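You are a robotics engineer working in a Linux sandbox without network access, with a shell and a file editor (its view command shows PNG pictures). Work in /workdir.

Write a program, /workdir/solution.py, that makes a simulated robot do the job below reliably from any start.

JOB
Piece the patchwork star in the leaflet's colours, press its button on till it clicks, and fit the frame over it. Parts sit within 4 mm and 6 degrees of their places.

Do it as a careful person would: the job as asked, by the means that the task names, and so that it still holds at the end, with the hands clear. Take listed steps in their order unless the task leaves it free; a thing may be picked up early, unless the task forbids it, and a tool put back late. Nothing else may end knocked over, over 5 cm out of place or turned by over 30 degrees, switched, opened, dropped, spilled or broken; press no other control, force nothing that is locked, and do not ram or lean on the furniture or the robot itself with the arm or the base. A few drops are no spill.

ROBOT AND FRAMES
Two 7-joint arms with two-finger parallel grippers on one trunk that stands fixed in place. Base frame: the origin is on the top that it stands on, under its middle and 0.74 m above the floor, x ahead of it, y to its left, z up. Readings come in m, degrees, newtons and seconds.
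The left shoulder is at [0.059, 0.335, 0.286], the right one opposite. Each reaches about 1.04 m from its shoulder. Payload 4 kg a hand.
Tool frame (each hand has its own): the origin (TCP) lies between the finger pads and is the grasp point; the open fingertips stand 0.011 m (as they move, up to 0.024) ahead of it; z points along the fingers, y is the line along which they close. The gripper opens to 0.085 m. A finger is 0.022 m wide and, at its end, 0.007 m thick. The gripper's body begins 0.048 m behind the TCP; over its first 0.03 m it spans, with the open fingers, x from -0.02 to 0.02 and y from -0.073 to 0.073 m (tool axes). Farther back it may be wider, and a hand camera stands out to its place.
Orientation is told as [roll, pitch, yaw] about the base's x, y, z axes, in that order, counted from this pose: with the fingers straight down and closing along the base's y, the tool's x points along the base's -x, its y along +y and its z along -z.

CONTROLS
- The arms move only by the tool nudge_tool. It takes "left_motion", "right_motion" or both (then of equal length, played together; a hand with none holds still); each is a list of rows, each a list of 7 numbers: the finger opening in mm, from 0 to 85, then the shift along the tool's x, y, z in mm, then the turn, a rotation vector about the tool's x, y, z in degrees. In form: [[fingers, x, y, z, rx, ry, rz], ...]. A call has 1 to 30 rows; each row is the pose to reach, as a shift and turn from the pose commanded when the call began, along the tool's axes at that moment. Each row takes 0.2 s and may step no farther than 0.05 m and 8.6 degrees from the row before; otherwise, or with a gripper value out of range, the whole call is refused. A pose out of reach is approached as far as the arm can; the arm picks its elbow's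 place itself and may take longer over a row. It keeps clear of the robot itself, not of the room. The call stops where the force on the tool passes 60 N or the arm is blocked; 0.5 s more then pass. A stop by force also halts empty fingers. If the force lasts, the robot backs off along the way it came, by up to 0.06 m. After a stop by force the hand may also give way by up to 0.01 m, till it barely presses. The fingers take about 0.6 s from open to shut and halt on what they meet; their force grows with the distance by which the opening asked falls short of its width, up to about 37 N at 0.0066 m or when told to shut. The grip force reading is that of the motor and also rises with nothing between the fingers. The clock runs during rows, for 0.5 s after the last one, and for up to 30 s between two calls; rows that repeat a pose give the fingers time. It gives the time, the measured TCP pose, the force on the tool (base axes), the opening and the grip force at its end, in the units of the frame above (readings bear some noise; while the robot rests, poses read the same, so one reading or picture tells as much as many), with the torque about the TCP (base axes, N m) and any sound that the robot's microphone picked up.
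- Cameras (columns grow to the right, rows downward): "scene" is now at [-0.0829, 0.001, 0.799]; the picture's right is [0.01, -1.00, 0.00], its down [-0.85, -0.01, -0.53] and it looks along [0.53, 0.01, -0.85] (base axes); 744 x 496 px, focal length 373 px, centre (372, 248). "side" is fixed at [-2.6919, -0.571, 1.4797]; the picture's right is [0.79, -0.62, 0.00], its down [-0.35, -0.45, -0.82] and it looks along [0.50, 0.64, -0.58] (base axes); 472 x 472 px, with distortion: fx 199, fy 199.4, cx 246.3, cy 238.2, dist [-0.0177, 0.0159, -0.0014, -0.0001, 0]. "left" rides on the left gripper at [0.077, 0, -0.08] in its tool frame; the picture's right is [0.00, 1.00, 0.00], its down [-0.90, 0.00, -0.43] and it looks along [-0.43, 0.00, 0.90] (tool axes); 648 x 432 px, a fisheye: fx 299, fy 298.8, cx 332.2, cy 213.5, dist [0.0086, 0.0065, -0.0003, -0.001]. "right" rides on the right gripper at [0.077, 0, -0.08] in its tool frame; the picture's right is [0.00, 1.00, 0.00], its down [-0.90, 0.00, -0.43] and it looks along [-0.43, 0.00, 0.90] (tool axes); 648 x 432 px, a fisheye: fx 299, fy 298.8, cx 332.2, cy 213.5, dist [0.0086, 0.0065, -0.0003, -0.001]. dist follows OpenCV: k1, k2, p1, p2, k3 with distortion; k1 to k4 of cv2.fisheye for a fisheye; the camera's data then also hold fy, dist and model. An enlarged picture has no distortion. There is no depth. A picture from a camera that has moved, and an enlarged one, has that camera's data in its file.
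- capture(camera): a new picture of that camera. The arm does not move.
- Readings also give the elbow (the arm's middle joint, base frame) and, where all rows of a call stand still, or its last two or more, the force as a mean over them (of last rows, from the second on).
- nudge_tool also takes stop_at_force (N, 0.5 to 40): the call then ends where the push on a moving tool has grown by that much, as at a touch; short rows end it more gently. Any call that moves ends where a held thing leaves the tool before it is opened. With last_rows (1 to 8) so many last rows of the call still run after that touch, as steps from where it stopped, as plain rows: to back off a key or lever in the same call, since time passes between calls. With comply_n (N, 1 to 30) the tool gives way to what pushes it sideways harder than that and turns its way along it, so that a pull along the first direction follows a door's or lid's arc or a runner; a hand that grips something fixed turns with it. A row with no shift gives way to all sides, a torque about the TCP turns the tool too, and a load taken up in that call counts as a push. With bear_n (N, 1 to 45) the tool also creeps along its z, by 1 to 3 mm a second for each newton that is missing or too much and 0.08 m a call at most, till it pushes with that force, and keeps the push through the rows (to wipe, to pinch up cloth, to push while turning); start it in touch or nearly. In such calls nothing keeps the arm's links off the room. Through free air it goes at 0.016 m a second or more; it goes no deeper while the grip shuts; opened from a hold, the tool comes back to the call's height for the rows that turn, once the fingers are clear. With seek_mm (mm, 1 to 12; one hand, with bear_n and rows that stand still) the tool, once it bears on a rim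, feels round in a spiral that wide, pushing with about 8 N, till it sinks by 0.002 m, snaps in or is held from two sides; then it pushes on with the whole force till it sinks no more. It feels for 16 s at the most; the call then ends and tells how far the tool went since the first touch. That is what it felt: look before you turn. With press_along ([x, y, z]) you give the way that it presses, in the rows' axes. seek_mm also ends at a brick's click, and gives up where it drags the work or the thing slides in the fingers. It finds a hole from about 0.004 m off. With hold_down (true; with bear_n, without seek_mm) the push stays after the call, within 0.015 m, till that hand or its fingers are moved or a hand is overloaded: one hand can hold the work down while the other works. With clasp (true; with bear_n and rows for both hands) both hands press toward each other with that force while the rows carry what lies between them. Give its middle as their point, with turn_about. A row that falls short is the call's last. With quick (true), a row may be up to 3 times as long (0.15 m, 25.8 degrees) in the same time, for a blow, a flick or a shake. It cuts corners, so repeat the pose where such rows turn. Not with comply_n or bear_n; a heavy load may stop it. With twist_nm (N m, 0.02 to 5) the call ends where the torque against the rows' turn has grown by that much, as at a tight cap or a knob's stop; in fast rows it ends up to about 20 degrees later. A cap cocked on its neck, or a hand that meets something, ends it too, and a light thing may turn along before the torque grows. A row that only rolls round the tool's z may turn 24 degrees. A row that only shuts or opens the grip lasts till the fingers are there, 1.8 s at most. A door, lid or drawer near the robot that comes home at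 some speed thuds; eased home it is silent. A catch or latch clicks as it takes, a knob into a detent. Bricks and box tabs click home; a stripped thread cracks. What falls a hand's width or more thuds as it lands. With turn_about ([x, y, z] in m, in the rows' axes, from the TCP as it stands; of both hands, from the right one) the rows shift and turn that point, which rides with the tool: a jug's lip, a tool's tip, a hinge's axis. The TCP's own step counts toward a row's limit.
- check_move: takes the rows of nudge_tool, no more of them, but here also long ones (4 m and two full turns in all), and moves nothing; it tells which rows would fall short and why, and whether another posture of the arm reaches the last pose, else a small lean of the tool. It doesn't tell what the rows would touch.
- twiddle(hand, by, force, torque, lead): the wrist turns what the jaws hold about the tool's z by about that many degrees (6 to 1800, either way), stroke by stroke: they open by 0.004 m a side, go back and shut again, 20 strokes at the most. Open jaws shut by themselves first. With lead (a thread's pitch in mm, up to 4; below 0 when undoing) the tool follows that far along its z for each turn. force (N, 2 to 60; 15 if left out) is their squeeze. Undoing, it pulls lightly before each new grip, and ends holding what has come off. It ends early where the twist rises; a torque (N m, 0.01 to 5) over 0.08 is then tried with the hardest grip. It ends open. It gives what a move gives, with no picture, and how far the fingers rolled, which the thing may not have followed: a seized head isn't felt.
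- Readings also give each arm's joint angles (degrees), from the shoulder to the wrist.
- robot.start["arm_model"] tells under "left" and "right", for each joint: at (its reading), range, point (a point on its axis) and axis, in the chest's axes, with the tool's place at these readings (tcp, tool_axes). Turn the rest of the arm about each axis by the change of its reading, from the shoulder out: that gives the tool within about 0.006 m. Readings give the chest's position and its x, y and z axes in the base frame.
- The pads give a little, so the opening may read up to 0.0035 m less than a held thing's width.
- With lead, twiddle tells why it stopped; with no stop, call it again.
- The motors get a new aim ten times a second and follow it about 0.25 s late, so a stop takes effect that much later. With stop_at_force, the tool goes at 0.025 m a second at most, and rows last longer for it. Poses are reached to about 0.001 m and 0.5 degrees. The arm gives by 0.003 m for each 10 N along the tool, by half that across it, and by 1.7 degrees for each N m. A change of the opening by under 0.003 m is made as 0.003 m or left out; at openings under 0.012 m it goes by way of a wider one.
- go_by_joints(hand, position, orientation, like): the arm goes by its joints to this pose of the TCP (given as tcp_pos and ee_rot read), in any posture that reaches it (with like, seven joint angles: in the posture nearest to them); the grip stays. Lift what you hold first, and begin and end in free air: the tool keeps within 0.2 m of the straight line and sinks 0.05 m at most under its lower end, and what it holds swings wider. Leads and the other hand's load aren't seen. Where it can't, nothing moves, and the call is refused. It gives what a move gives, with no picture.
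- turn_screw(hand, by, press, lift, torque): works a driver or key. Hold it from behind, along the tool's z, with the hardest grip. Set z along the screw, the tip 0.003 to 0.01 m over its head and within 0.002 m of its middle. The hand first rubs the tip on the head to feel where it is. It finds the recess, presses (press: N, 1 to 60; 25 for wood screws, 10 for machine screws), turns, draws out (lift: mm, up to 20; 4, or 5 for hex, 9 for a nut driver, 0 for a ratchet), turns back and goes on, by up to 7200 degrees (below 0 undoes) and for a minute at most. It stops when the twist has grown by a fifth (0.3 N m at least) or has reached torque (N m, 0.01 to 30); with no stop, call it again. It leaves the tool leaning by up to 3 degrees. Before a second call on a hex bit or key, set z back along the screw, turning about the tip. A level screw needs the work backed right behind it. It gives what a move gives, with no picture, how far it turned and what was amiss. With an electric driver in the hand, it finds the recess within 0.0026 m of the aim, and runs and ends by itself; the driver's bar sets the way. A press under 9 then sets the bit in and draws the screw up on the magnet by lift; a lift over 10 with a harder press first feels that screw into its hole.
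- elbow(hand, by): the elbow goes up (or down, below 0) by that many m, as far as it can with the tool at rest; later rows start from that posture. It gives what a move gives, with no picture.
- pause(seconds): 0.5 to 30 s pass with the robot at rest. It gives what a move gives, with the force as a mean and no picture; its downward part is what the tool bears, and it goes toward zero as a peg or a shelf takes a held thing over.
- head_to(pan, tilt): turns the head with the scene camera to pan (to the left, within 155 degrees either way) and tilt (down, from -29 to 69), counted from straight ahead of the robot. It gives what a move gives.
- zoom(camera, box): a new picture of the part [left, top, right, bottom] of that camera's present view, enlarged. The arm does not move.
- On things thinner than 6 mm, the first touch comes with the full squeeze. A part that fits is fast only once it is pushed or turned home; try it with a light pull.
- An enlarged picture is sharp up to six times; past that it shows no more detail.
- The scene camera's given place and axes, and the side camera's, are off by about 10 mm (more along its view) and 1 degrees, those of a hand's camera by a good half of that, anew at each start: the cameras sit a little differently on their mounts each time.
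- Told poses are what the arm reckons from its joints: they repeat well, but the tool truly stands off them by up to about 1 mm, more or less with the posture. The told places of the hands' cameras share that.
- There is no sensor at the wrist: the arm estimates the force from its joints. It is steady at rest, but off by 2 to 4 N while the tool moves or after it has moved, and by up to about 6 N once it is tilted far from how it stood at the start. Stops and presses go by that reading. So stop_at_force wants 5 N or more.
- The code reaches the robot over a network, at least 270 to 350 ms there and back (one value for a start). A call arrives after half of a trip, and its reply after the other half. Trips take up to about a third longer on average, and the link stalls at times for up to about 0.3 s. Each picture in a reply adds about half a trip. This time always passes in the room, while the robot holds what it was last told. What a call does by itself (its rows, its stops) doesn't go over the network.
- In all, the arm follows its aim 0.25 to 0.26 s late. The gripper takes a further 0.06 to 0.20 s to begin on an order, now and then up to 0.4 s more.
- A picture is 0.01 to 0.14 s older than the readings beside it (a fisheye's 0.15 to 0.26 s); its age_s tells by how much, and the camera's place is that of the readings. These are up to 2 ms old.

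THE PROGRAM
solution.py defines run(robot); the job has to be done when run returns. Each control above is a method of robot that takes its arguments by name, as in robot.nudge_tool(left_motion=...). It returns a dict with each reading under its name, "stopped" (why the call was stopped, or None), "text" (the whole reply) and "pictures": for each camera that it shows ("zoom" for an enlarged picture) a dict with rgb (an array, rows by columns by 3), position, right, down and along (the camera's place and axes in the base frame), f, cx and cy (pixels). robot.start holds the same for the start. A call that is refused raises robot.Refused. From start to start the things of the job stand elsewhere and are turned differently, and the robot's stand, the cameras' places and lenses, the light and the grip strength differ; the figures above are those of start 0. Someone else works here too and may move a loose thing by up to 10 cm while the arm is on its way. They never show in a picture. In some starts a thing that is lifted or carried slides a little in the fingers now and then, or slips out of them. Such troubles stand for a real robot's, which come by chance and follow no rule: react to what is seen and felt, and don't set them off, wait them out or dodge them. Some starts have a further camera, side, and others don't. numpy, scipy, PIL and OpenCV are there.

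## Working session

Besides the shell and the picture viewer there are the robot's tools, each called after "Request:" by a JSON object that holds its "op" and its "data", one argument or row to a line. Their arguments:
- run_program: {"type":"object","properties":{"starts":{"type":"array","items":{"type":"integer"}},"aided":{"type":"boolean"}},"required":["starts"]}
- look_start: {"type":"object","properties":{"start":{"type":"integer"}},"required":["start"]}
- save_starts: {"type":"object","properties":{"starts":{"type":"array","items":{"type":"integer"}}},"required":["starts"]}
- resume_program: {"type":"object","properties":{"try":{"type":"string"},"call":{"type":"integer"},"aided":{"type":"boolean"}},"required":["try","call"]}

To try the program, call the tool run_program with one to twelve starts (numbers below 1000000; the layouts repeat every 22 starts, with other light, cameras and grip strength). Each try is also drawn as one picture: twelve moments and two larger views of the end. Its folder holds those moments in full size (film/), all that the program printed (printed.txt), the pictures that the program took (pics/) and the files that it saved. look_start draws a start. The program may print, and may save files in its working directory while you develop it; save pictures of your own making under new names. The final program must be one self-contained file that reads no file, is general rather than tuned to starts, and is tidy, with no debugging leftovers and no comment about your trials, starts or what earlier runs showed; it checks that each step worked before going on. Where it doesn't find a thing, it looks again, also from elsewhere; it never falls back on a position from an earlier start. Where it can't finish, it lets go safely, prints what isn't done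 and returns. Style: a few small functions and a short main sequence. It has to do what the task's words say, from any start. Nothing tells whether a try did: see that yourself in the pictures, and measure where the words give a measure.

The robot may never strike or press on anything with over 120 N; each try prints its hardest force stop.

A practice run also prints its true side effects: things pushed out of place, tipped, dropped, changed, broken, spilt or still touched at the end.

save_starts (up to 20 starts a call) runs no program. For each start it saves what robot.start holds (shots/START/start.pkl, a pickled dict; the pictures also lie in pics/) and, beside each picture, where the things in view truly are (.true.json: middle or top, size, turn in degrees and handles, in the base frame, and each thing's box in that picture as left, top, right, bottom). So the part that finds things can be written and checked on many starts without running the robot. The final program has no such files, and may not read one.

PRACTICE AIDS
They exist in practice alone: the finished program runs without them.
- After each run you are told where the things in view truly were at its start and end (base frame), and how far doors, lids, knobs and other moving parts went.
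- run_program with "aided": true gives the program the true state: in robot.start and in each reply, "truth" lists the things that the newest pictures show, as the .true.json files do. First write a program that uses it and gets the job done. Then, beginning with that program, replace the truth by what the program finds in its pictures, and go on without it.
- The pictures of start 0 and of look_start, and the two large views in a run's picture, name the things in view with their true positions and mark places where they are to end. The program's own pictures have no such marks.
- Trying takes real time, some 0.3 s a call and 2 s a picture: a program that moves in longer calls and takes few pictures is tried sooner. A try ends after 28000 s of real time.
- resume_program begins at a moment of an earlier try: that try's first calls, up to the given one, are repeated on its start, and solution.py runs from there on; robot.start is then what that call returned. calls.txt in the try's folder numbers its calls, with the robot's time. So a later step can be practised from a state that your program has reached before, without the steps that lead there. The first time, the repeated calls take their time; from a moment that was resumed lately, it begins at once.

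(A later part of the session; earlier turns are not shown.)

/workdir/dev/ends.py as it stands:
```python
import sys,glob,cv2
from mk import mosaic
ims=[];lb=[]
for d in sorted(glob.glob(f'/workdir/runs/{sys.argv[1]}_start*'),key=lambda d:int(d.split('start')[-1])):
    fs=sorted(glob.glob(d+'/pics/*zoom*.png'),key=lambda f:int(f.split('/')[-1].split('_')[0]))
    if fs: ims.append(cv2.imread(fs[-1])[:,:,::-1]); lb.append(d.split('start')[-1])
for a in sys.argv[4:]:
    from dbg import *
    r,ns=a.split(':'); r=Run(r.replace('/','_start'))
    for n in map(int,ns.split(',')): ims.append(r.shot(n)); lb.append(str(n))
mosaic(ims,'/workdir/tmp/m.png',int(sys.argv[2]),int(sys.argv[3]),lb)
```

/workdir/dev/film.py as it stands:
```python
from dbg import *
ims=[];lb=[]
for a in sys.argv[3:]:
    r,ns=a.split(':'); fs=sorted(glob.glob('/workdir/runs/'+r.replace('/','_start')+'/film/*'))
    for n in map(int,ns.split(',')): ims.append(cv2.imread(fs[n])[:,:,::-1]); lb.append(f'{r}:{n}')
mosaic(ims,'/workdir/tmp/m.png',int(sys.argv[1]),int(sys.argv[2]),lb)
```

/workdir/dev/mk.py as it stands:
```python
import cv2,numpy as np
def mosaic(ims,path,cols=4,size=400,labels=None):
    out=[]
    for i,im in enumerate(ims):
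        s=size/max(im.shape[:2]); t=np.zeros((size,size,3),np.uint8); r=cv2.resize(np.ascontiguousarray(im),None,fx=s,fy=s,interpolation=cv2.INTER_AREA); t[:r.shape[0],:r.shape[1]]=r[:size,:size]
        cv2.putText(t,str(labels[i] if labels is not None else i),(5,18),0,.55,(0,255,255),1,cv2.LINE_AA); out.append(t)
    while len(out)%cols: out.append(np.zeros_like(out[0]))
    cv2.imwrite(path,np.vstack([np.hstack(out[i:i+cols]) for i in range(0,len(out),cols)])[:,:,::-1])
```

Request:
{"op": "run_program", "data": {
  "starts": [900045,52030,52027,1009,112,110,156,158,116,1016,900049,151]
}}

```text
start 900045: the program ran to its end; ended at 594 s after 319 calls; force stops 0; side effects: none; picture: runs/041_start900045/film.png
truly, at the start (base frame, m): cream square patch middle [0.127, -0.12, 0.019], turned 45.0 degrees; cream square patch middle [0.184, -0.064, 0.019], turned 45.0 degrees; cream square patch middle [0.24, -0.007, 0.019], turned 45.0 degrees; cream square patch middle [0.297, 0.049, 0.019], turned 45.0 degrees; pink triangle patch middle [0.715, 0.104, 0.019], turned 45.0 degrees; pink triangle patch middle [0.763, 0.152, 0.019], turned 45.0 degrees; pink triangle patch middle [0.811, 0.2, 0.019], turned 45.0 degrees; pink triangle patch middle [0.859, 0.248, 0.019], turned 45.0 degrees; red diamond patch middle [0.35, -0.227, 0.019], turned 135.0 degrees; blue diamond patch middle [0.209, -0.187, 0.019], turned 135.0 degrees; orange diamond patch middle [0.361, -0.035, 0.019], turned 135.0 degrees; green diamond patch middle [0.401, -0.176, 0.019], turned 135.0 degrees; red diamond patch middle [0.31, -0.086, 0.019], turned 135.0 degrees; blue diamond patch middle [0.452, -0.125, 0.019], turned 135.0 degrees; orange diamond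 patch middle [0.299, -0.278, 0.019], turned 135.0 degrees; green diamond patch middle [0.26, -0.136, 0.019], turned 135.0 degrees
truly, at the end (base frame, m): cream square patch middle [0.563, 0.088, 0.031], turned 135.0 degrees; cream square patch middle [0.479, 0.003, 0.031], turned 45.0 degrees; cream square patch middle [0.392, 0.088, 0.031], turned 45.0 degrees; cream square patch middle [0.478, 0.175, 0.031], turned 45.0 degrees; pink triangle patch middle [0.526, 0.136, 0.031], turned 45.0 degrees; pink triangle patch middle [0.43, 0.137, 0.031], turned 135.0 degrees; pink triangle patch middle [0.43, 0.04, 0.031], turned -136.0 degrees; pink triangle patch middle [0.527, 0.04, 0.031], turned -45.0 degrees; red diamond patch middle [0.46, 0.045, 0.031], turned 67.0 degrees; blue diamond patch middle [0.496, 0.046, 0.031], turned 112.0 degrees; orange diamond patch middle [0.435, 0.107, 0.031], turned 158.0 degrees; green diamond patch middle [0.436, 0.071, 0.031], turned -157.0 degrees; red diamond patch middle [0.495, 0.131, 0.031], turned -113.0 degrees; blue diamond patch middle [0.461, 0.132, 0.031], turned 112.0 degrees; orange diamond patch middle [0.52, 0.07, 0.031], turned 157.0 degrees; green diamond patch middle [0.52, 0.106, 0.031], turned -157.0 degrees
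 {'slide': 7} | real 1037 cpu 73

start 52030: the program ran to its end; ended at 578 s after 311 calls; force stops 0; side effects: none; picture: runs/041_start52030/film.png
truly, at the start (base frame, m): cream square patch middle [0.127, -0.12, 0.019], turned 45.0 degrees; cream square patch middle [0.184, -0.064, 0.019], turned 45.0 degrees; cream square patch middle [0.24, -0.007, 0.019], turned 45.0 degrees; cream square patch middle [0.297, 0.049, 0.019], turned 45.0 degrees; pink triangle patch middle [0.715, 0.104, 0.019], turned 45.0 degrees; pink triangle patch middle [0.763, 0.152, 0.019], turned 45.0 degrees; pink triangle patch middle [0.811, 0.2, 0.019], turned 45.0 degrees; pink triangle patch middle [0.859, 0.248, 0.019], turned 45.0 degrees; red diamond patch middle [0.35, -0.227, 0.019], turned 135.0 degrees; blue diamond patch middle [0.209, -0.187, 0.019], turned 135.0 degrees; orange diamond patch middle [0.361, -0.035, 0.019], turned 135.0 degrees; green diamond patch middle [0.401, -0.176, 0.019], turned 135.0 degrees; red diamond patch middle [0.31, -0.086, 0.019], turned 135.0 degrees; blue diamond patch middle [0.452, -0.125, 0.019], turned 135.0 degrees; orange diamond patch middle [0.299, -0.278, 0.019], turned 135.0 degrees; green diamond patch middle [0.26, -0.136, 0.019], turned 135.0 degrees
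truly, at the end (base frame, m): cream square patch middle [0.563, 0.089, 0.031], turned 135.0 degrees; cream square patch middle [0.479, 0.003, 0.031], turned 45.0 degrees; cream square patch middle [0.392, 0.088, 0.031], turned 45.0 degrees; cream square patch middle [0.478, 0.174, 0.031], turned 45.0 degrees; pink triangle patch middle [0.526, 0.136, 0.031], turned 45.0 degrees; pink triangle patch middle [0.429, 0.136, 0.031], turned 135.0 degrees; pink triangle patch middle [0.43, 0.04, 0.031], turned -134.0 degrees; pink triangle patch middle [0.527, 0.04, 0.031], turned -45.0 degrees; red diamond patch middle [0.461, 0.046, 0.031], turned 68.0 degrees; blue diamond patch middle [0.495, 0.047, 0.031], turned 112.0 degrees; orange diamond patch middle [0.435, 0.106, 0.031], turned 157.0 degrees; green diamond patch middle [0.435, 0.071, 0.031], turned -156.0 degrees; red diamond patch middle [0.496, 0.131, 0.031], turned -113.0 degrees; blue diamond patch middle [0.461, 0.132, 0.031], turned 112.0 degrees; orange diamond patch middle [0.521, 0.071, 0.031], turned 158.0 degrees; green diamond patch middle [0.52, 0.106, 0.031], turned -157.0 degrees
 {'slide': 6} | real 974 cpu 72

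start 52027: the program ran to its end; ended at 1006 s after 468 calls; force stops 0; side effects: none; picture: runs/041_start52027/film.png
truly, at the start (base frame, m): cream square patch middle [0.425, -0.445, 0.019], turned 90.0 degrees; cream square patch middle [0.425, -0.365, 0.019], turned 90.0 degrees; cream square patch middle [0.425, -0.285, 0.019], turned 90.0 degrees; cream square patch middle [0.425, -0.205, 0.019], turned 90.0 degrees; pink triangle patch middle [0.682, 0.129, 0.019], turned 90.0 degrees; pink triangle patch middle [0.682, 0.197, 0.019], turned 90.0 degrees; pink triangle patch middle [0.682, 0.265, 0.019], turned 90.0 degrees; pink triangle patch middle [0.682, 0.333, 0.019], turned 90.0 degrees; red diamond patch middle [0.658, -0.363, 0.019], turned 180.0 degrees; blue diamond patch middle [0.53, -0.435, 0.019], turned 180.0 degrees; orange diamond patch middle [0.53, -0.219, 0.019], turned 180.0 degrees; green diamond patch middle [0.658, -0.291, 0.019], turned 180.0 degrees; red diamond patch middle [0.53, -0.291, 0.019], turned 180.0 degrees; blue diamond patch middle [0.658, -0.219, 0.019], turned 180.0 degrees; orange diamond patch middle [0.658, -0.435, 0.019], turned 180.0 degrees; green diamond patch middle [0.53, -0.363, 0.019], turned 180.0 degrees
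truly, at the end (base frame, m): cream square patch middle [0.586, 0.011, 0.031], turned -180.0 degrees; cream square patch middle [0.586, -0.11, 0.031], turned 90.0 degrees; cream square patch middle [0.464, -0.111, 0.031], turned 90.0 degrees; cream square patch middle [0.466, 0.011, 0.031], turned 90.0 degrees; pink triangle patch middle [0.457, -0.048, 0.031], turned -180.0 degrees; pink triangle patch middle [0.525, 0.019, 0.031], turned 89.0 degrees; pink triangle patch middle [0.525, -0.117, 0.031], turned -90.0 degrees; pink triangle patch middle [0.594, -0.049, 0.031], turned 0.0 degrees; red diamond patch middle [0.542, -0.092, 0.031], turned -67.0 degrees; blue diamond patch middle [0.568, -0.068, 0.031], turned 158.0 degrees; orange diamond patch middle [0.48, -0.068, 0.031], turned -158.0 degrees; green diamond patch middle [0.507, -0.092, 0.031], turned -111.0 degrees; red diamond patch middle [0.509, -0.007, 0.031], turned -68.0 degrees; blue diamond patch middle [0.482, -0.031, 0.031], turned 157.0 degrees; orange diamond patch middle [0.568, -0.033, 0.031], turned -157.0 degrees; green diamond patch middle [0.543, -0.007, 0.031], turned -114.0 degrees
#90 the pink triangle has slipped out
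#141 the pink triangle has slipped out
#242 the pink triangle has slipped out {'let_go': 3, 'hunt': 3, 'examine': 3, 'turn_over': 2, 'slide': 4} | real 1573 cpu 172

start 1009: the program ran to its end; ended at 667 s after 353 calls; force stops 0; side effects: none; picture: runs/041_start1009/film.png
truly, at the start (base frame, m): cream square patch middle [0.425, -0.445, 0.019], turned 90.0 degrees; cream square patch middle [0.425, -0.365, 0.019], turned 90.0 degrees; cream square patch middle [0.425, -0.285, 0.019], turned 90.0 degrees; cream square patch middle [0.425, -0.205, 0.019], turned 90.0 degrees; pink triangle patch middle [0.682, 0.129, 0.019], turned 90.0 degrees; pink triangle patch middle [0.682, 0.197, 0.019], turned 90.0 degrees; pink triangle patch middle [0.682, 0.265, 0.019], turned 90.0 degrees; pink triangle patch middle [0.682, 0.333, 0.019], turned 90.0 degrees; red diamond patch middle [0.658, -0.363, 0.019], turned 180.0 degrees; blue diamond patch middle [0.53, -0.435, 0.019], turned 180.0 degrees; orange diamond patch middle [0.53, -0.219, 0.019], turned 180.0 degrees; green diamond patch middle [0.658, -0.291, 0.019], turned 180.0 degrees; red diamond patch middle [0.53, -0.291, 0.019], turned 180.0 degrees; blue diamond patch middle [0.658, -0.219, 0.019], turned 180.0 degrees; orange diamond patch middle [0.658, -0.435, 0.019], turned 180.0 degrees; green diamond patch middle [0.53, -0.363, 0.019], turned 180.0 degrees
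truly, at the end (base frame, m): cream square patch middle [0.586, 0.011, 0.031], turned 90.0 degrees; cream square patch middle [0.585, -0.111, 0.031], turned 90.0 degrees; cream square patch middle [0.465, -0.11, 0.031], turned 90.0 degrees; cream square patch middle [0.465, 0.01, 0.031], turned 90.0 degrees; pink triangle patch middle [0.525, 0.017, 0.031], turned 90.0 degrees; pink triangle patch middle [0.457, -0.05, 0.031], turned 180.0 degrees; pink triangle patch middle [0.526, -0.118, 0.031], turned -90.0 degrees; pink triangle patch middle [0.593, -0.05, 0.031], turned -1.0 degrees; red diamond patch middle [0.542, -0.092, 0.031], turned -68.0 degrees; blue diamond patch middle [0.567, -0.068, 0.031], turned 156.0 degrees; orange diamond patch middle [0.481, -0.067, 0.031], turned -157.0 degrees; green diamond patch middle [0.507, -0.093, 0.031], turned -112.0 degrees; red diamond patch middle [0.507, -0.007, 0.031], turned -68.0 degrees; blue diamond patch middle [0.483, -0.032, 0.031], turned 157.0 degrees; orange diamond patch middle [0.569, -0.032, 0.031], turned -157.0 degrees; green diamond patch middle [0.543, -0.008, 0.031], turned -112.0 degrees
#67 the fingers have missed the cream square {'let_go': 1, 'slide': 7} | real 1135 cpu 96

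start 112: the program ran to its end; ended at 851 s after 432 calls; force stops 0; side effects: none; picture: runs/041_start112/film.png
truly, at the start (base frame, m): cream square patch middle [0.425, -0.345, 0.019], turned 90.0 degrees; cream square patch middle [0.425, -0.265, 0.019], turned 90.0 degrees; cream square patch middle [0.425, -0.185, 0.019], turned 90.0 degrees; cream square patch middle [0.425, -0.105, 0.019], turned 90.0 degrees; pink triangle patch middle [0.682, 0.229, 0.019], turned 90.0 degrees; pink triangle patch middle [0.682, 0.297, 0.019], turned 90.0 degrees; pink triangle patch middle [0.682, 0.365, 0.019], turned 90.0 degrees; pink triangle patch middle [0.682, 0.433, 0.019], turned 90.0 degrees; red diamond patch middle [0.658, -0.263, 0.019], turned 180.0 degrees; blue diamond patch middle [0.53, -0.335, 0.019], turned 180.0 degrees; orange diamond patch middle [0.53, -0.119, 0.019], turned 180.0 degrees; green diamond patch middle [0.658, -0.191, 0.019], turned 180.0 degrees; red diamond patch middle [0.53, -0.191, 0.019], turned 180.0 degrees; blue diamond patch middle [0.658, -0.119, 0.019], turned 180.0 degrees; orange diamond patch middle [0.658, -0.335, 0.019], turned 180.0 degrees; green diamond patch middle [0.53, -0.263, 0.019], turned 180.0 degrees
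truly, at the end (base frame, m): cream square patch middle [0.59, 0.121, 0.031], turned 91.0 degrees; cream square patch middle [0.592, 0.001, 0.031], turned 91.0 degrees; cream square patch middle [0.471, -0.002, 0.031], turned 90.0 degrees; cream square patch middle [0.469, 0.119, 0.031], turned 92.0 degrees; pink triangle patch middle [0.53, 0.128, 0.031], turned 91.0 degrees; pink triangle patch middle [0.462, 0.059, 0.031], turned -179.0 degrees; pink triangle patch middle [0.532, -0.007, 0.031], turned -89.0 degrees; pink triangle patch middle [0.599, 0.062, 0.031], turned 1.0 degrees; red diamond patch middle [0.549, 0.018, 0.031], turned -66.0 degrees; blue diamond patch middle [0.572, 0.043, 0.031], turned 159.0 degrees; orange diamond patch middle [0.488, 0.041, 0.031], turned -157.0 degrees; green diamond patch middle [0.513, 0.016, 0.031], turned -112.0 degrees; red diamond patch middle [0.513, 0.102, 0.031], turned 114.0 degrees; blue diamond patch middle [0.487, 0.078, 0.031], turned 159.0 degrees; orange diamond patch middle [0.573, 0.079, 0.031], turned -156.0 degrees; green diamond patch middle [0.548, 0.104, 0.031], turned -111.0 degrees
#29 the cream square has slipped out
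#51 the cream square has slipped out
#139 the pink triangle has slipped out {'let_go': 3, 'hunt': 2, 'examine': 2, 'slide': 5} | real 1458 cpu 166

start 110: the program ran to its end; ended at 781 s after 400 calls; force stops 0; side effects: none; picture: runs/041_start110/film.png
truly, at the start (base frame, m): cream square patch middle [0.127, -0.12, 0.019], turned 45.0 degrees; cream square patch middle [0.184, -0.064, 0.019], turned 45.0 degrees; cream square patch middle [0.24, -0.007, 0.019], turned 45.0 degrees; cream square patch middle [0.297, 0.049, 0.019], turned 45.0 degrees; pink triangle patch middle [0.715, 0.104, 0.019], turned 45.0 degrees; pink triangle patch middle [0.763, 0.152, 0.019], turned 45.0 degrees; pink triangle patch middle [0.811, 0.2, 0.019], turned 45.0 degrees; pink triangle patch middle [0.859, 0.248, 0.019], turned 45.0 degrees; red diamond patch middle [0.35, -0.227, 0.019], turned 135.0 degrees; blue diamond patch middle [0.209, -0.187, 0.019], turned 135.0 degrees; orange diamond patch middle [0.361, -0.035, 0.019], turned 135.0 degrees; green diamond patch middle [0.401, -0.176, 0.019], turned 135.0 degrees; red diamond patch middle [0.31, -0.086, 0.019], turned 135.0 degrees; blue diamond patch middle [0.452, -0.125, 0.019], turned 135.0 degrees; orange diamond patch middle [0.299, -0.278, 0.019], turned 135.0 degrees; green diamond patch middle [0.26, -0.136, 0.019], turned 135.0 degrees
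truly, at the end (base frame, m): cream square patch middle [0.564, 0.088, 0.031], turned 135.0 degrees; cream square patch middle [0.478, 0.002, 0.031], turned 46.0 degrees; cream square patch middle [0.392, 0.089, 0.031], turned 45.0 degrees; cream square patch middle [0.477, 0.174, 0.031], turned 45.0 degrees; pink triangle patch middle [0.525, 0.136, 0.031], turned 45.0 degrees; pink triangle patch middle [0.429, 0.137, 0.031], turned 135.0 degrees; pink triangle patch middle [0.429, 0.039, 0.031], turned -135.0 degrees; pink triangle patch middle [0.526, 0.04, 0.031], turned -45.0 degrees; red diamond patch middle [0.461, 0.045, 0.031], turned 68.0 degrees; blue diamond patch middle [0.495, 0.045, 0.031], turned 113.0 degrees; orange diamond patch middle [0.435, 0.106, 0.031], turned 159.0 degrees; green diamond patch middle [0.434, 0.07, 0.031], turned -157.0 degrees; red diamond patch middle [0.495, 0.131, 0.031], turned -114.0 degrees; blue diamond patch middle [0.459, 0.133, 0.031], turned 113.0 degrees; orange diamond patch middle [0.52, 0.07, 0.031], turned 158.0 degrees; green diamond patch middle [0.52, 0.106, 0.031], turned -159.0 degrees
#193 the green diamond has slipped out
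#320 the green diamond has slipped out {'slide': 8, 'let_go': 2, 'hunt': 1, 'examine': 1} | real 1340 cpu 116

start 156: the program ran to its end; ended at 638 s after 323 calls; force stops 0; side effects: none; picture: runs/041_start156/film.png
truly, at the start (base frame, m): cream square patch middle [0.425, -0.345, 0.019], turned 90.0 degrees; cream square patch middle [0.425, -0.265, 0.019], turned 90.0 degrees; cream square patch middle [0.425, -0.185, 0.019], turned 90.0 degrees; cream square patch middle [0.425, -0.105, 0.019], turned 90.0 degrees; pink triangle patch middle [0.682, 0.229, 0.019], turned 90.0 degrees; pink triangle patch middle [0.682, 0.297, 0.019], turned 90.0 degrees; pink triangle patch middle [0.682, 0.365, 0.019], turned 90.0 degrees; pink triangle patch middle [0.682, 0.433, 0.019], turned 90.0 degrees; red diamond patch middle [0.658, -0.263, 0.019], turned 180.0 degrees; blue diamond patch middle [0.53, -0.335, 0.019], turned 180.0 degrees; orange diamond patch middle [0.53, -0.119, 0.019], turned 180.0 degrees; green diamond patch middle [0.658, -0.191, 0.019], turned 180.0 degrees; red diamond patch middle [0.53, -0.191, 0.019], turned 180.0 degrees; blue diamond patch middle [0.658, -0.119, 0.019], turned 180.0 degrees; orange diamond patch middle [0.658, -0.335, 0.019], turned 180.0 degrees; green diamond patch middle [0.53, -0.263, 0.019], turned 180.0 degrees
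truly, at the end (base frame, m): cream square patch middle [0.586, 0.111, 0.031], turned 90.0 degrees; cream square patch middle [0.586, -0.011, 0.031], turned 89.0 degrees; cream square patch middle [0.464, -0.01, 0.031], turned 90.0 degrees; cream square patch middle [0.464, 0.111, 0.031], turned 90.0 degrees; pink triangle patch middle [0.526, 0.118, 0.031], turned 90.0 degrees; pink triangle patch middle [0.457, 0.05, 0.031], turned 179.0 degrees; pink triangle patch middle [0.526, -0.018, 0.031], turned -91.0 degrees; pink triangle patch middle [0.593, 0.05, 0.031], turned 0.0 degrees; red diamond patch middle [0.542, 0.007, 0.031], turned -69.0 degrees; blue diamond patch middle [0.567, 0.032, 0.031], turned 156.0 degrees; orange diamond patch middle [0.482, 0.033, 0.031], turned -158.0 degrees; green diamond patch middle [0.508, 0.007, 0.031], turned -114.0 degrees; red diamond patch middle [0.508, 0.093, 0.031], turned 112.0 degrees; blue diamond patch middle [0.482, 0.068, 0.031], turned 157.0 degrees; orange diamond patch middle [0.569, 0.068, 0.031], turned -157.0 degrees; green diamond patch middle [0.544, 0.093, 0.031], turned -113.0 degrees
 {'slide': 6} | real 1079 cpu 75

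start 158: the program ran to its end; ended at 561 s after 290 calls; force stops 0; side effects: none; picture: runs/041_start158/film.png
truly, at the start (base frame, m): cream square patch middle [0.127, -0.12, 0.019], turned 45.0 degrees; cream square patch middle [0.184, -0.064, 0.019], turned 45.0 degrees; cream square patch middle [0.24, -0.007, 0.019], turned 45.0 degrees; cream square patch middle [0.297, 0.049, 0.019], turned 45.0 degrees; pink triangle patch middle [0.715, 0.104, 0.019], turned 45.0 degrees; pink triangle patch middle [0.763, 0.152, 0.019], turned 45.0 degrees; pink triangle patch middle [0.811, 0.2, 0.019], turned 45.0 degrees; pink triangle patch middle [0.859, 0.248, 0.019], turned 45.0 degrees; red diamond patch middle [0.35, -0.227, 0.019], turned 135.0 degrees; blue diamond patch middle [0.209, -0.187, 0.019], turned 135.0 degrees; orange diamond patch middle [0.361, -0.035, 0.019], turned 135.0 degrees; green diamond patch middle [0.401, -0.176, 0.019], turned 135.0 degrees; red diamond patch middle [0.31, -0.086, 0.019], turned 135.0 degrees; blue diamond patch middle [0.452, -0.125, 0.019], turned 135.0 degrees; orange diamond patch middle [0.299, -0.278, 0.019], turned 135.0 degrees; green diamond patch middle [0.26, -0.136, 0.019], turned 135.0 degrees
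truly, at the end (base frame, m): cream square patch middle [0.563, 0.089, 0.031], turned 135.0 degrees; cream square patch middle [0.477, 0.003, 0.031], turned 45.0 degrees; cream square patch middle [0.392, 0.088, 0.031], turned 46.0 degrees; cream square patch middle [0.478, 0.174, 0.031], turned 45.0 degrees; pink triangle patch middle [0.526, 0.136, 0.031], turned 46.0 degrees; pink triangle patch middle [0.429, 0.137, 0.031], turned 135.0 degrees; pink triangle patch middle [0.43, 0.041, 0.031], turned -135.0 degrees; pink triangle patch middle [0.526, 0.041, 0.031], turned -45.0 degrees; red diamond patch middle [0.461, 0.046, 0.031], turned 67.0 degrees; blue diamond patch middle [0.496, 0.046, 0.031], turned 112.0 degrees; orange diamond patch middle [0.435, 0.107, 0.031], turned 157.0 degrees; green diamond patch middle [0.435, 0.071, 0.031], turned -158.0 degrees; red diamond patch middle [0.496, 0.132, 0.031], turned -112.0 degrees; blue diamond patch middle [0.461, 0.131, 0.031], turned 113.0 degrees; orange diamond patch middle [0.521, 0.071, 0.031], turned 158.0 degrees; green diamond patch middle [0.52, 0.106, 0.031], turned -158.0 degrees
 {'slide': 3} | real 934 cpu 70

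start 116: the program ran to its end; ended at 603 s after 317 calls; force stops 0; side effects: none; picture: runs/041_start116/film.png
truly, at the start (base frame, m): cream square patch middle [0.127, -0.12, 0.019], turned 45.0 degrees; cream square patch middle [0.184, -0.064, 0.019], turned 45.0 degrees; cream square patch middle [0.24, -0.007, 0.019], turned 45.0 degrees; cream square patch middle [0.297, 0.049, 0.019], turned 45.0 degrees; pink triangle patch middle [0.715, 0.104, 0.019], turned 45.0 degrees; pink triangle patch middle [0.763, 0.152, 0.019], turned 45.0 degrees; pink triangle patch middle [0.811, 0.2, 0.019], turned 45.0 degrees; pink triangle patch middle [0.859, 0.248, 0.019], turned 45.0 degrees; red diamond patch middle [0.35, -0.227, 0.019], turned 135.0 degrees; blue diamond patch middle [0.209, -0.187, 0.019], turned 135.0 degrees; orange diamond patch middle [0.361, -0.035, 0.019], turned 135.0 degrees; green diamond patch middle [0.401, -0.176, 0.019], turned 135.0 degrees; red diamond patch middle [0.31, -0.086, 0.019], turned 135.0 degrees; blue diamond patch middle [0.452, -0.125, 0.019], turned 135.0 degrees; orange diamond patch middle [0.299, -0.278, 0.019], turned 135.0 degrees; green diamond patch middle [0.26, -0.136, 0.019], turned 135.0 degrees
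truly, at the end (base frame, m): cream square patch middle [0.563, 0.089, 0.031], turned 135.0 degrees; cream square patch middle [0.478, 0.003, 0.031], turned 45.0 degrees; cream square patch middle [0.392, 0.088, 0.031], turned 45.0 degrees; cream square patch middle [0.478, 0.173, 0.031], turned 45.0 degrees; pink triangle patch middle [0.526, 0.135, 0.031], turned 45.0 degrees; pink triangle patch middle [0.429, 0.136, 0.031], turned 135.0 degrees; pink triangle patch middle [0.43, 0.041, 0.031], turned -135.0 degrees; pink triangle patch middle [0.527, 0.041, 0.031], turned -45.0 degrees; red diamond patch middle [0.461, 0.045, 0.031], turned 67.0 degrees; blue diamond patch middle [0.496, 0.046, 0.031], turned 113.0 degrees; orange diamond patch middle [0.434, 0.106, 0.031], turned 158.0 degrees; green diamond patch middle [0.434, 0.071, 0.031], turned -157.0 degrees; red diamond patch middle [0.495, 0.131, 0.031], turned -113.0 degrees; blue diamond patch middle [0.46, 0.131, 0.031], turned 112.0 degrees; orange diamond patch middle [0.52, 0.071, 0.031], turned 157.0 degrees; green diamond patch middle [0.521, 0.106, 0.031], turned -157.0 degrees
#80 the fingers have missed the pink triangle {'let_go': 1, 'slide': 4} | real 1035 cpu 86

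start 1016: the program ran to its end; ended at 579 s after 304 calls; force stops 0; side effects: none; picture: runs/041_start1016/film.png
truly, at the start (base frame, m): cream square patch middle [0.127, -0.12, 0.019], turned 45.0 degrees; cream square patch middle [0.184, -0.064, 0.019], turned 45.0 degrees; cream square patch middle [0.24, -0.007, 0.019], turned 45.0 degrees; cream square patch middle [0.297, 0.049, 0.019], turned 45.0 degrees; pink triangle patch middle [0.715, 0.104, 0.019], turned 45.0 degrees; pink triangle patch middle [0.763, 0.152, 0.019], turned 45.0 degrees; pink triangle patch middle [0.811, 0.2, 0.019], turned 45.0 degrees; pink triangle patch middle [0.859, 0.248, 0.019], turned 45.0 degrees; red diamond patch middle [0.35, -0.227, 0.019], turned 135.0 degrees; blue diamond patch middle [0.209, -0.187, 0.019], turned 135.0 degrees; orange diamond patch middle [0.361, -0.035, 0.019], turned 135.0 degrees; green diamond patch middle [0.401, -0.176, 0.019], turned 135.0 degrees; red diamond patch middle [0.31, -0.086, 0.019], turned 135.0 degrees; blue diamond patch middle [0.452, -0.125, 0.019], turned 135.0 degrees; orange diamond patch middle [0.299, -0.278, 0.019], turned 135.0 degrees; green diamond patch middle [0.26, -0.136, 0.019], turned 135.0 degrees
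truly, at the end (base frame, m): cream square patch middle [0.563, 0.087, 0.031], turned 135.0 degrees; cream square patch middle [0.477, 0.002, 0.031], turned 45.0 degrees; cream square patch middle [0.392, 0.089, 0.031], turned 45.0 degrees; cream square patch middle [0.477, 0.174, 0.031], turned 45.0 degrees; pink triangle patch middle [0.525, 0.136, 0.031], turned 45.0 degrees; pink triangle patch middle [0.429, 0.136, 0.031], turned 135.0 degrees; pink triangle patch middle [0.43, 0.04, 0.031], turned -135.0 degrees; pink triangle patch middle [0.527, 0.041, 0.031], turned -45.0 degrees; red diamond patch middle [0.46, 0.045, 0.031], turned 67.0 degrees; blue diamond patch middle [0.495, 0.046, 0.031], turned 112.0 degrees; orange diamond patch middle [0.435, 0.107, 0.031], turned 158.0 degrees; green diamond patch middle [0.435, 0.071, 0.031], turned -157.0 degrees; red diamond patch middle [0.495, 0.131, 0.031], turned -112.0 degrees; blue diamond patch middle [0.461, 0.131, 0.031], turned 113.0 degrees; orange diamond patch middle [0.52, 0.07, 0.031], turned 158.0 degrees; green diamond patch middle [0.52, 0.106, 0.031], turned -158.0 degrees
 {'slide': 5} | real 1021 cpu 72

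start 900049: the program ran to its end; ended at 573 s after 297 calls; force stops 0; side effects: none; picture: runs/041_start900049/film.png
truly, at the start (base frame, m): cream square patch middle [0.127, -0.12, 0.019], turned 45.0 degrees; cream square patch middle [0.184, -0.064, 0.019], turned 45.0 degrees; cream square patch middle [0.24, -0.007, 0.019], turned 45.0 degrees; cream square patch middle [0.297, 0.049, 0.019], turned 45.0 degrees; pink triangle patch middle [0.715, 0.104, 0.019], turned 45.0 degrees; pink triangle patch middle [0.763, 0.152, 0.019], turned 45.0 degrees; pink triangle patch middle [0.811, 0.2, 0.019], turned 45.0 degrees; pink triangle patch middle [0.859, 0.248, 0.019], turned 45.0 degrees; red diamond patch middle [0.35, -0.227, 0.019], turned 135.0 degrees; blue diamond patch middle [0.209, -0.187, 0.019], turned 135.0 degrees; orange diamond patch middle [0.361, -0.035, 0.019], turned 135.0 degrees; green diamond patch middle [0.401, -0.176, 0.019], turned 135.0 degrees; red diamond patch middle [0.31, -0.086, 0.019], turned 135.0 degrees; blue diamond patch middle [0.452, -0.125, 0.019], turned 135.0 degrees; orange diamond patch middle [0.299, -0.278, 0.019], turned 135.0 degrees; green diamond patch middle [0.26, -0.136, 0.019], turned 135.0 degrees
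truly, at the end (base frame, m): cream square patch middle [0.564, 0.088, 0.031], turned 135.0 degrees; cream square patch middle [0.477, 0.003, 0.031], turned 45.0 degrees; cream square patch middle [0.393, 0.088, 0.031], turned 45.0 degrees; cream square patch middle [0.476, 0.174, 0.031], turned 45.0 degrees; pink triangle patch middle [0.525, 0.136, 0.031], turned 45.0 degrees; pink triangle patch middle [0.43, 0.135, 0.031], turned 135.0 degrees; pink triangle patch middle [0.43, 0.04, 0.031], turned -135.0 degrees; pink triangle patch middle [0.526, 0.041, 0.031], turned -45.0 degrees; red diamond patch middle [0.46, 0.046, 0.031], turned 67.0 degrees; blue diamond patch middle [0.496, 0.045, 0.031], turned 112.0 degrees; orange diamond patch middle [0.434, 0.106, 0.031], turned 158.0 degrees; green diamond patch middle [0.435, 0.071, 0.031], turned -157.0 degrees; red diamond patch middle [0.495, 0.132, 0.031], turned -112.0 degrees; blue diamond patch middle [0.46, 0.131, 0.031], turned 113.0 degrees; orange diamond patch middle [0.521, 0.071, 0.031], turned 157.0 degrees; green diamond patch middle [0.519, 0.106, 0.031], turned -159.0 degrees
 {'slide': 4} | real 957 cpu 70

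start 151: the program ran to its end; ended at 724 s after 352 calls; force stops 0; side effects: none; picture: runs/041_start151/film.png
truly, at the start (base frame, m): cream square patch middle [0.425, -0.445, 0.019], turned 90.0 degrees; cream square patch middle [0.425, -0.365, 0.019], turned 90.0 degrees; cream square patch middle [0.425, -0.285, 0.019], turned 90.0 degrees; cream square patch middle [0.425, -0.205, 0.019], turned 90.0 degrees; pink triangle patch middle [0.682, 0.129, 0.019], turned 90.0 degrees; pink triangle patch middle [0.682, 0.197, 0.019], turned 90.0 degrees; pink triangle patch middle [0.682, 0.265, 0.019], turned 90.0 degrees; pink triangle patch middle [0.682, 0.333, 0.019], turned 90.0 degrees; red diamond patch middle [0.658, -0.363, 0.019], turned 180.0 degrees; blue diamond patch middle [0.53, -0.435, 0.019], turned 180.0 degrees; orange diamond patch middle [0.53, -0.219, 0.019], turned 180.0 degrees; green diamond patch middle [0.658, -0.291, 0.019], turned 180.0 degrees; red diamond patch middle [0.53, -0.291, 0.019], turned 180.0 degrees; blue diamond patch middle [0.658, -0.219, 0.019], turned 180.0 degrees; orange diamond patch middle [0.658, -0.435, 0.019], turned 180.0 degrees; green diamond patch middle [0.53, -0.363, 0.019], turned 180.0 degrees
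truly, at the end (base frame, m): cream square patch middle [0.586, 0.011, 0.031], turned -180.0 degrees; cream square patch middle [0.586, -0.11, 0.031], turned 90.0 degrees; cream square patch middle [0.465, -0.11, 0.031], turned 90.0 degrees; cream square patch middle [0.465, 0.011, 0.031], turned 90.0 degrees; pink triangle patch middle [0.526, 0.017, 0.031], turned 90.0 degrees; pink triangle patch middle [0.458, -0.049, 0.031], turned 180.0 degrees; pink triangle patch middle [0.525, -0.118, 0.031], turned -91.0 degrees; pink triangle patch middle [0.594, -0.049, 0.031], turned 0.0 degrees; red diamond patch middle [0.542, -0.093, 0.031], turned -66.0 degrees; blue diamond patch middle [0.568, -0.067, 0.031], turned 157.0 degrees; orange diamond patch middle [0.482, -0.067, 0.031], turned -158.0 degrees; green diamond patch middle [0.507, -0.092, 0.031], turned -112.0 degrees; red diamond patch middle [0.508, -0.007, 0.031], turned -68.0 degrees; blue diamond patch middle [0.482, -0.032, 0.031], turned 157.0 degrees; orange diamond patch middle [0.568, -0.032, 0.031], turned -157.0 degrees; green diamond patch middle [0.544, -0.006, 0.031], turned -112.0 degrees
#205 the green diamond has slipped out {'slide': 4, 'let_go': 1, 'hunt': 1, 'examine': 1} | real 1183 cpu 101
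```

```bash
cd /workdir && ls runs | tail -5 && ./py ends.py 041 4 400
```

```text
041_start158
041_start52027
041_start52030
041_start900045
041_start900049
```

View /workdir/tmp/m.png

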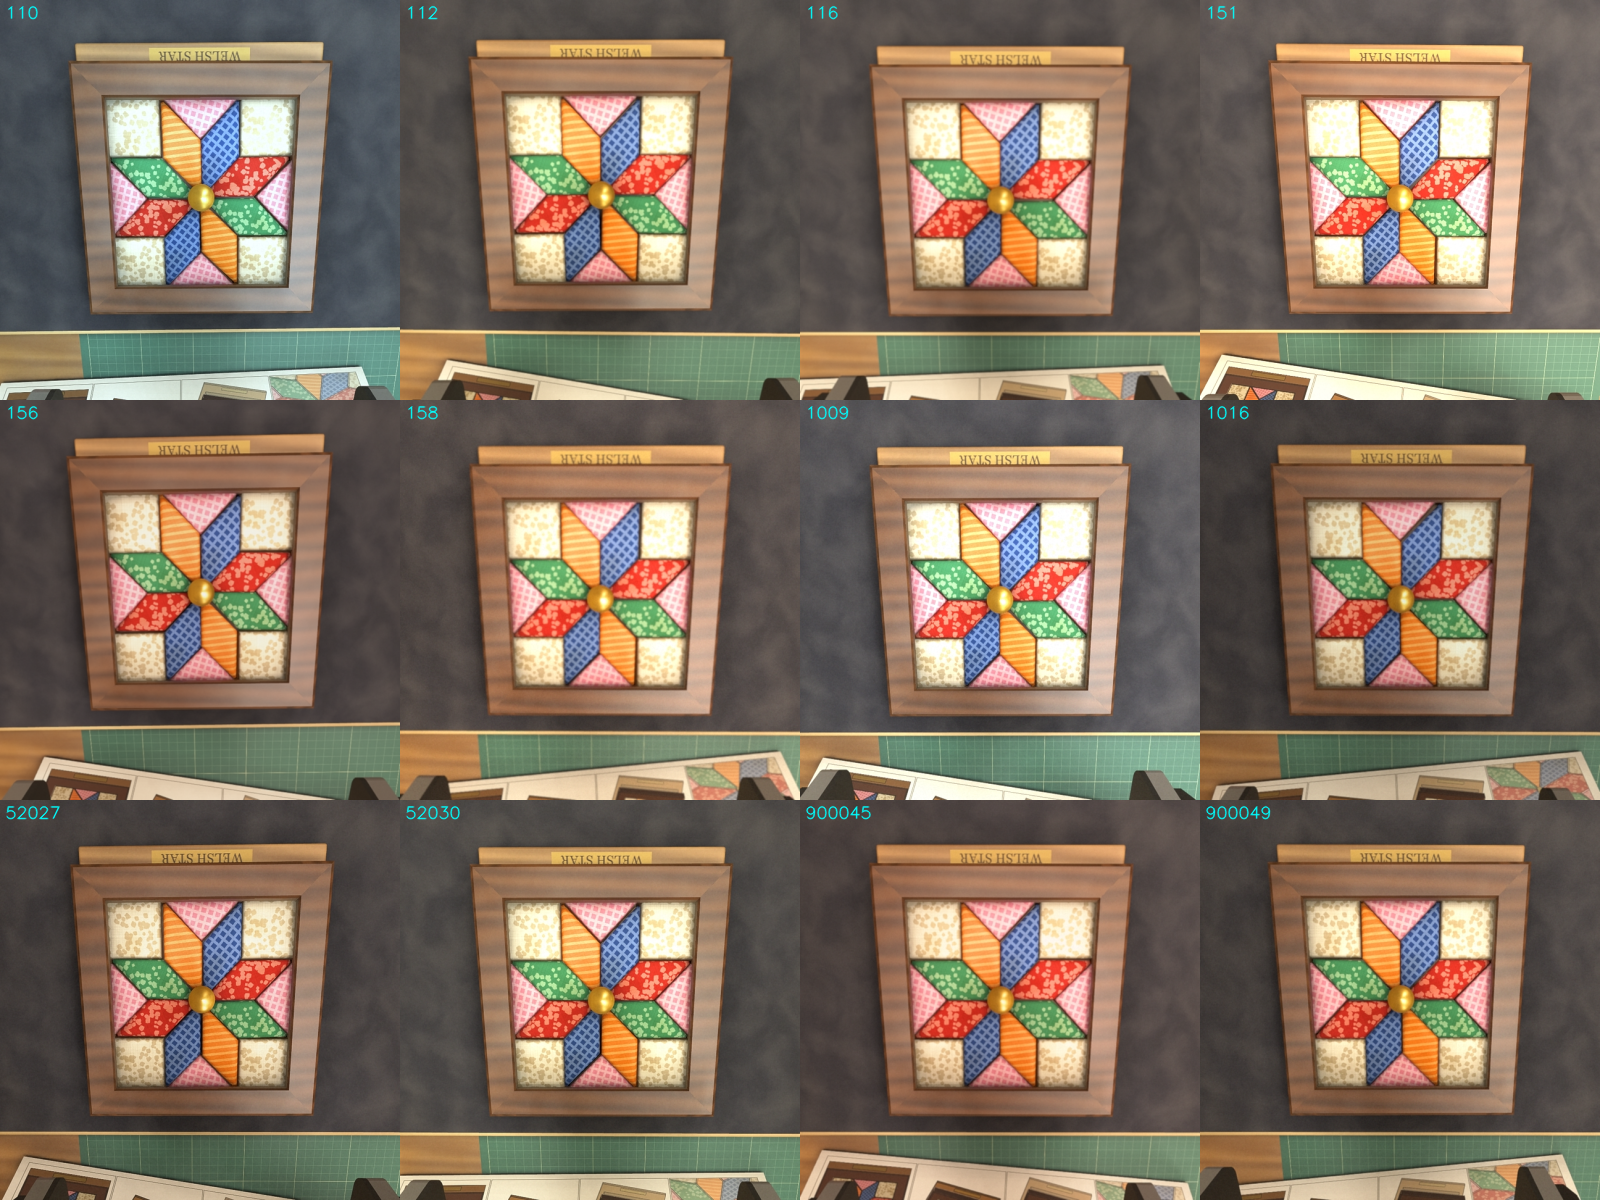

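```bash
cd /workdir && ./py film.py 4 400 041/110:11 041/112:11 041/116:11 041/151:11 041/156:11 041/158:11 041/1009:11 041/1016:11 041/52027:11 041/52030:11 041/900045:11 041/900049:11; grep '^mount' runs/041_*/log.txt | cut -c1-220; cat runs/041_start112/printed.txt | head -30; cat show
```

```text
runs/041_start1009/log.txt:mount right [-2.6 3.8 -6.8] [ 0.31 -0.29 -0.09] tray [525.9 -50.8 21.1]
runs/041_start1009/log.txt:mount left [3.0 -3.0 -2.3] [0.61 0.89 0.09] tray [524.8 -50.2 21.5]
runs/041_start1016/log.txt:mount left [4.4 0.8 -4.4] [ 0.04 -0.15 -0.23] tray [477.1 88.3 21.0]
runs/041_start110/log.txt:mount left [0.8 -2.8 2.0] [-0.42  0.42  0.49] tray [476.9 88.7 21.2]
runs/041_start112/log.txt:mount left [-3.3 -5.4 3.6] [-0.31  0.37  0.42] tray [524.9 50.4 21.6]
runs/041_start112/log.txt:mount right [-0.5 0.5 2.1] [-0.07 -0.   -0.16] tray [530.6 61.0 22.0]
runs/041_start116/log.txt:mount left [4.8 -0.9 -12.8] [ 0.19  0.34 -0.05] tray [477.3 88.1 21.3]
runs/041_start151/log.txt:mount right [-1.8 2.9 8.7] [0.25 0.49 0.14] tray [524.9 -50.0 21.5]
runs/041_start151/log.txt:mount left [-11.4 -1.4 7.1] [ 0.24  0.19 -0.16] tray [525.9 -49.6 21.6]
runs/041_start156/log.txt:mount left [-4.1 1.6 6.4] [-0.56 -0.57  0.61] tray [526.2 50.8 20.8]
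runs/041_start156/log.txt:mount right [4.6 -3.5 -0.1] [-0.2  -0.34  0.4 ] tray [525.2 50.3 21.0]
runs/041_start158/log.txt:mount left [-2.8 2.1 -1.0] [ 0.41 -0.43 -0.1 ] tray [476.5 88.7 21.2]
runs/041_start52027/log.txt:mount right [-1.1 -3.8 -3.0] [ 0.06 -1.02  0.13] tray [525.2 -49.8 21.5]
runs/041_start52027/log.txt:mount left [4.3 -3.2 -13.1] [ 0.13 -0.16  0.3 ] tray [525.2 -49.6 20.3]
runs/041_start52030/log.txt:mount left [-3.3 3.8 0.3] [ 0.79 -0.2  -0.25] tray [477.5 88.3 21.1]
runs/041_start900045/log.txt:mount left [6.7 4.0 -12.2] [-0.37 -0.06 -0.4 ] tray [477.7 88.3 21.4]
runs/041_start900049/log.txt:mount left [-3.0 10.7 -8.6] [ 0.31  0.15 -0.04] tray [477.2 88.2 21.6]
#29 the cream square has slipped out
#51 the cream square has slipped out
#139 the pink triangle has slipped out {'let_go': 3, 'hunt': 2, 'examine': 2, 'slide': 5} | real 1458 cpu 166
#!/usr/bin/env python3
import sys,re
t=open('/workdir/runs/'+sys.argv[1].replace('/','_start')+'/log.txt').read()
a=int(sys.argv[2]) if len(sys.argv)>2 else 0; b=int(sys.argv[3]) if len(sys.argv)>3 else 1e9; n=0
for l in t.split('\n'):
    m=re.match(r'#(\d+)',l)
    if m: n=int(m.group(1))
    if 'q' not in sys.argv[4:]: l=re.sub(r' q \[[^\]]*\]','',l)
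    l=re.sub(r'stopped in (row \d+) \(\w+ hand\): the force on the tool changed[^O]*',r'FORCE \1 ',l)
    if a<=n<=b: print(l[:260])
```

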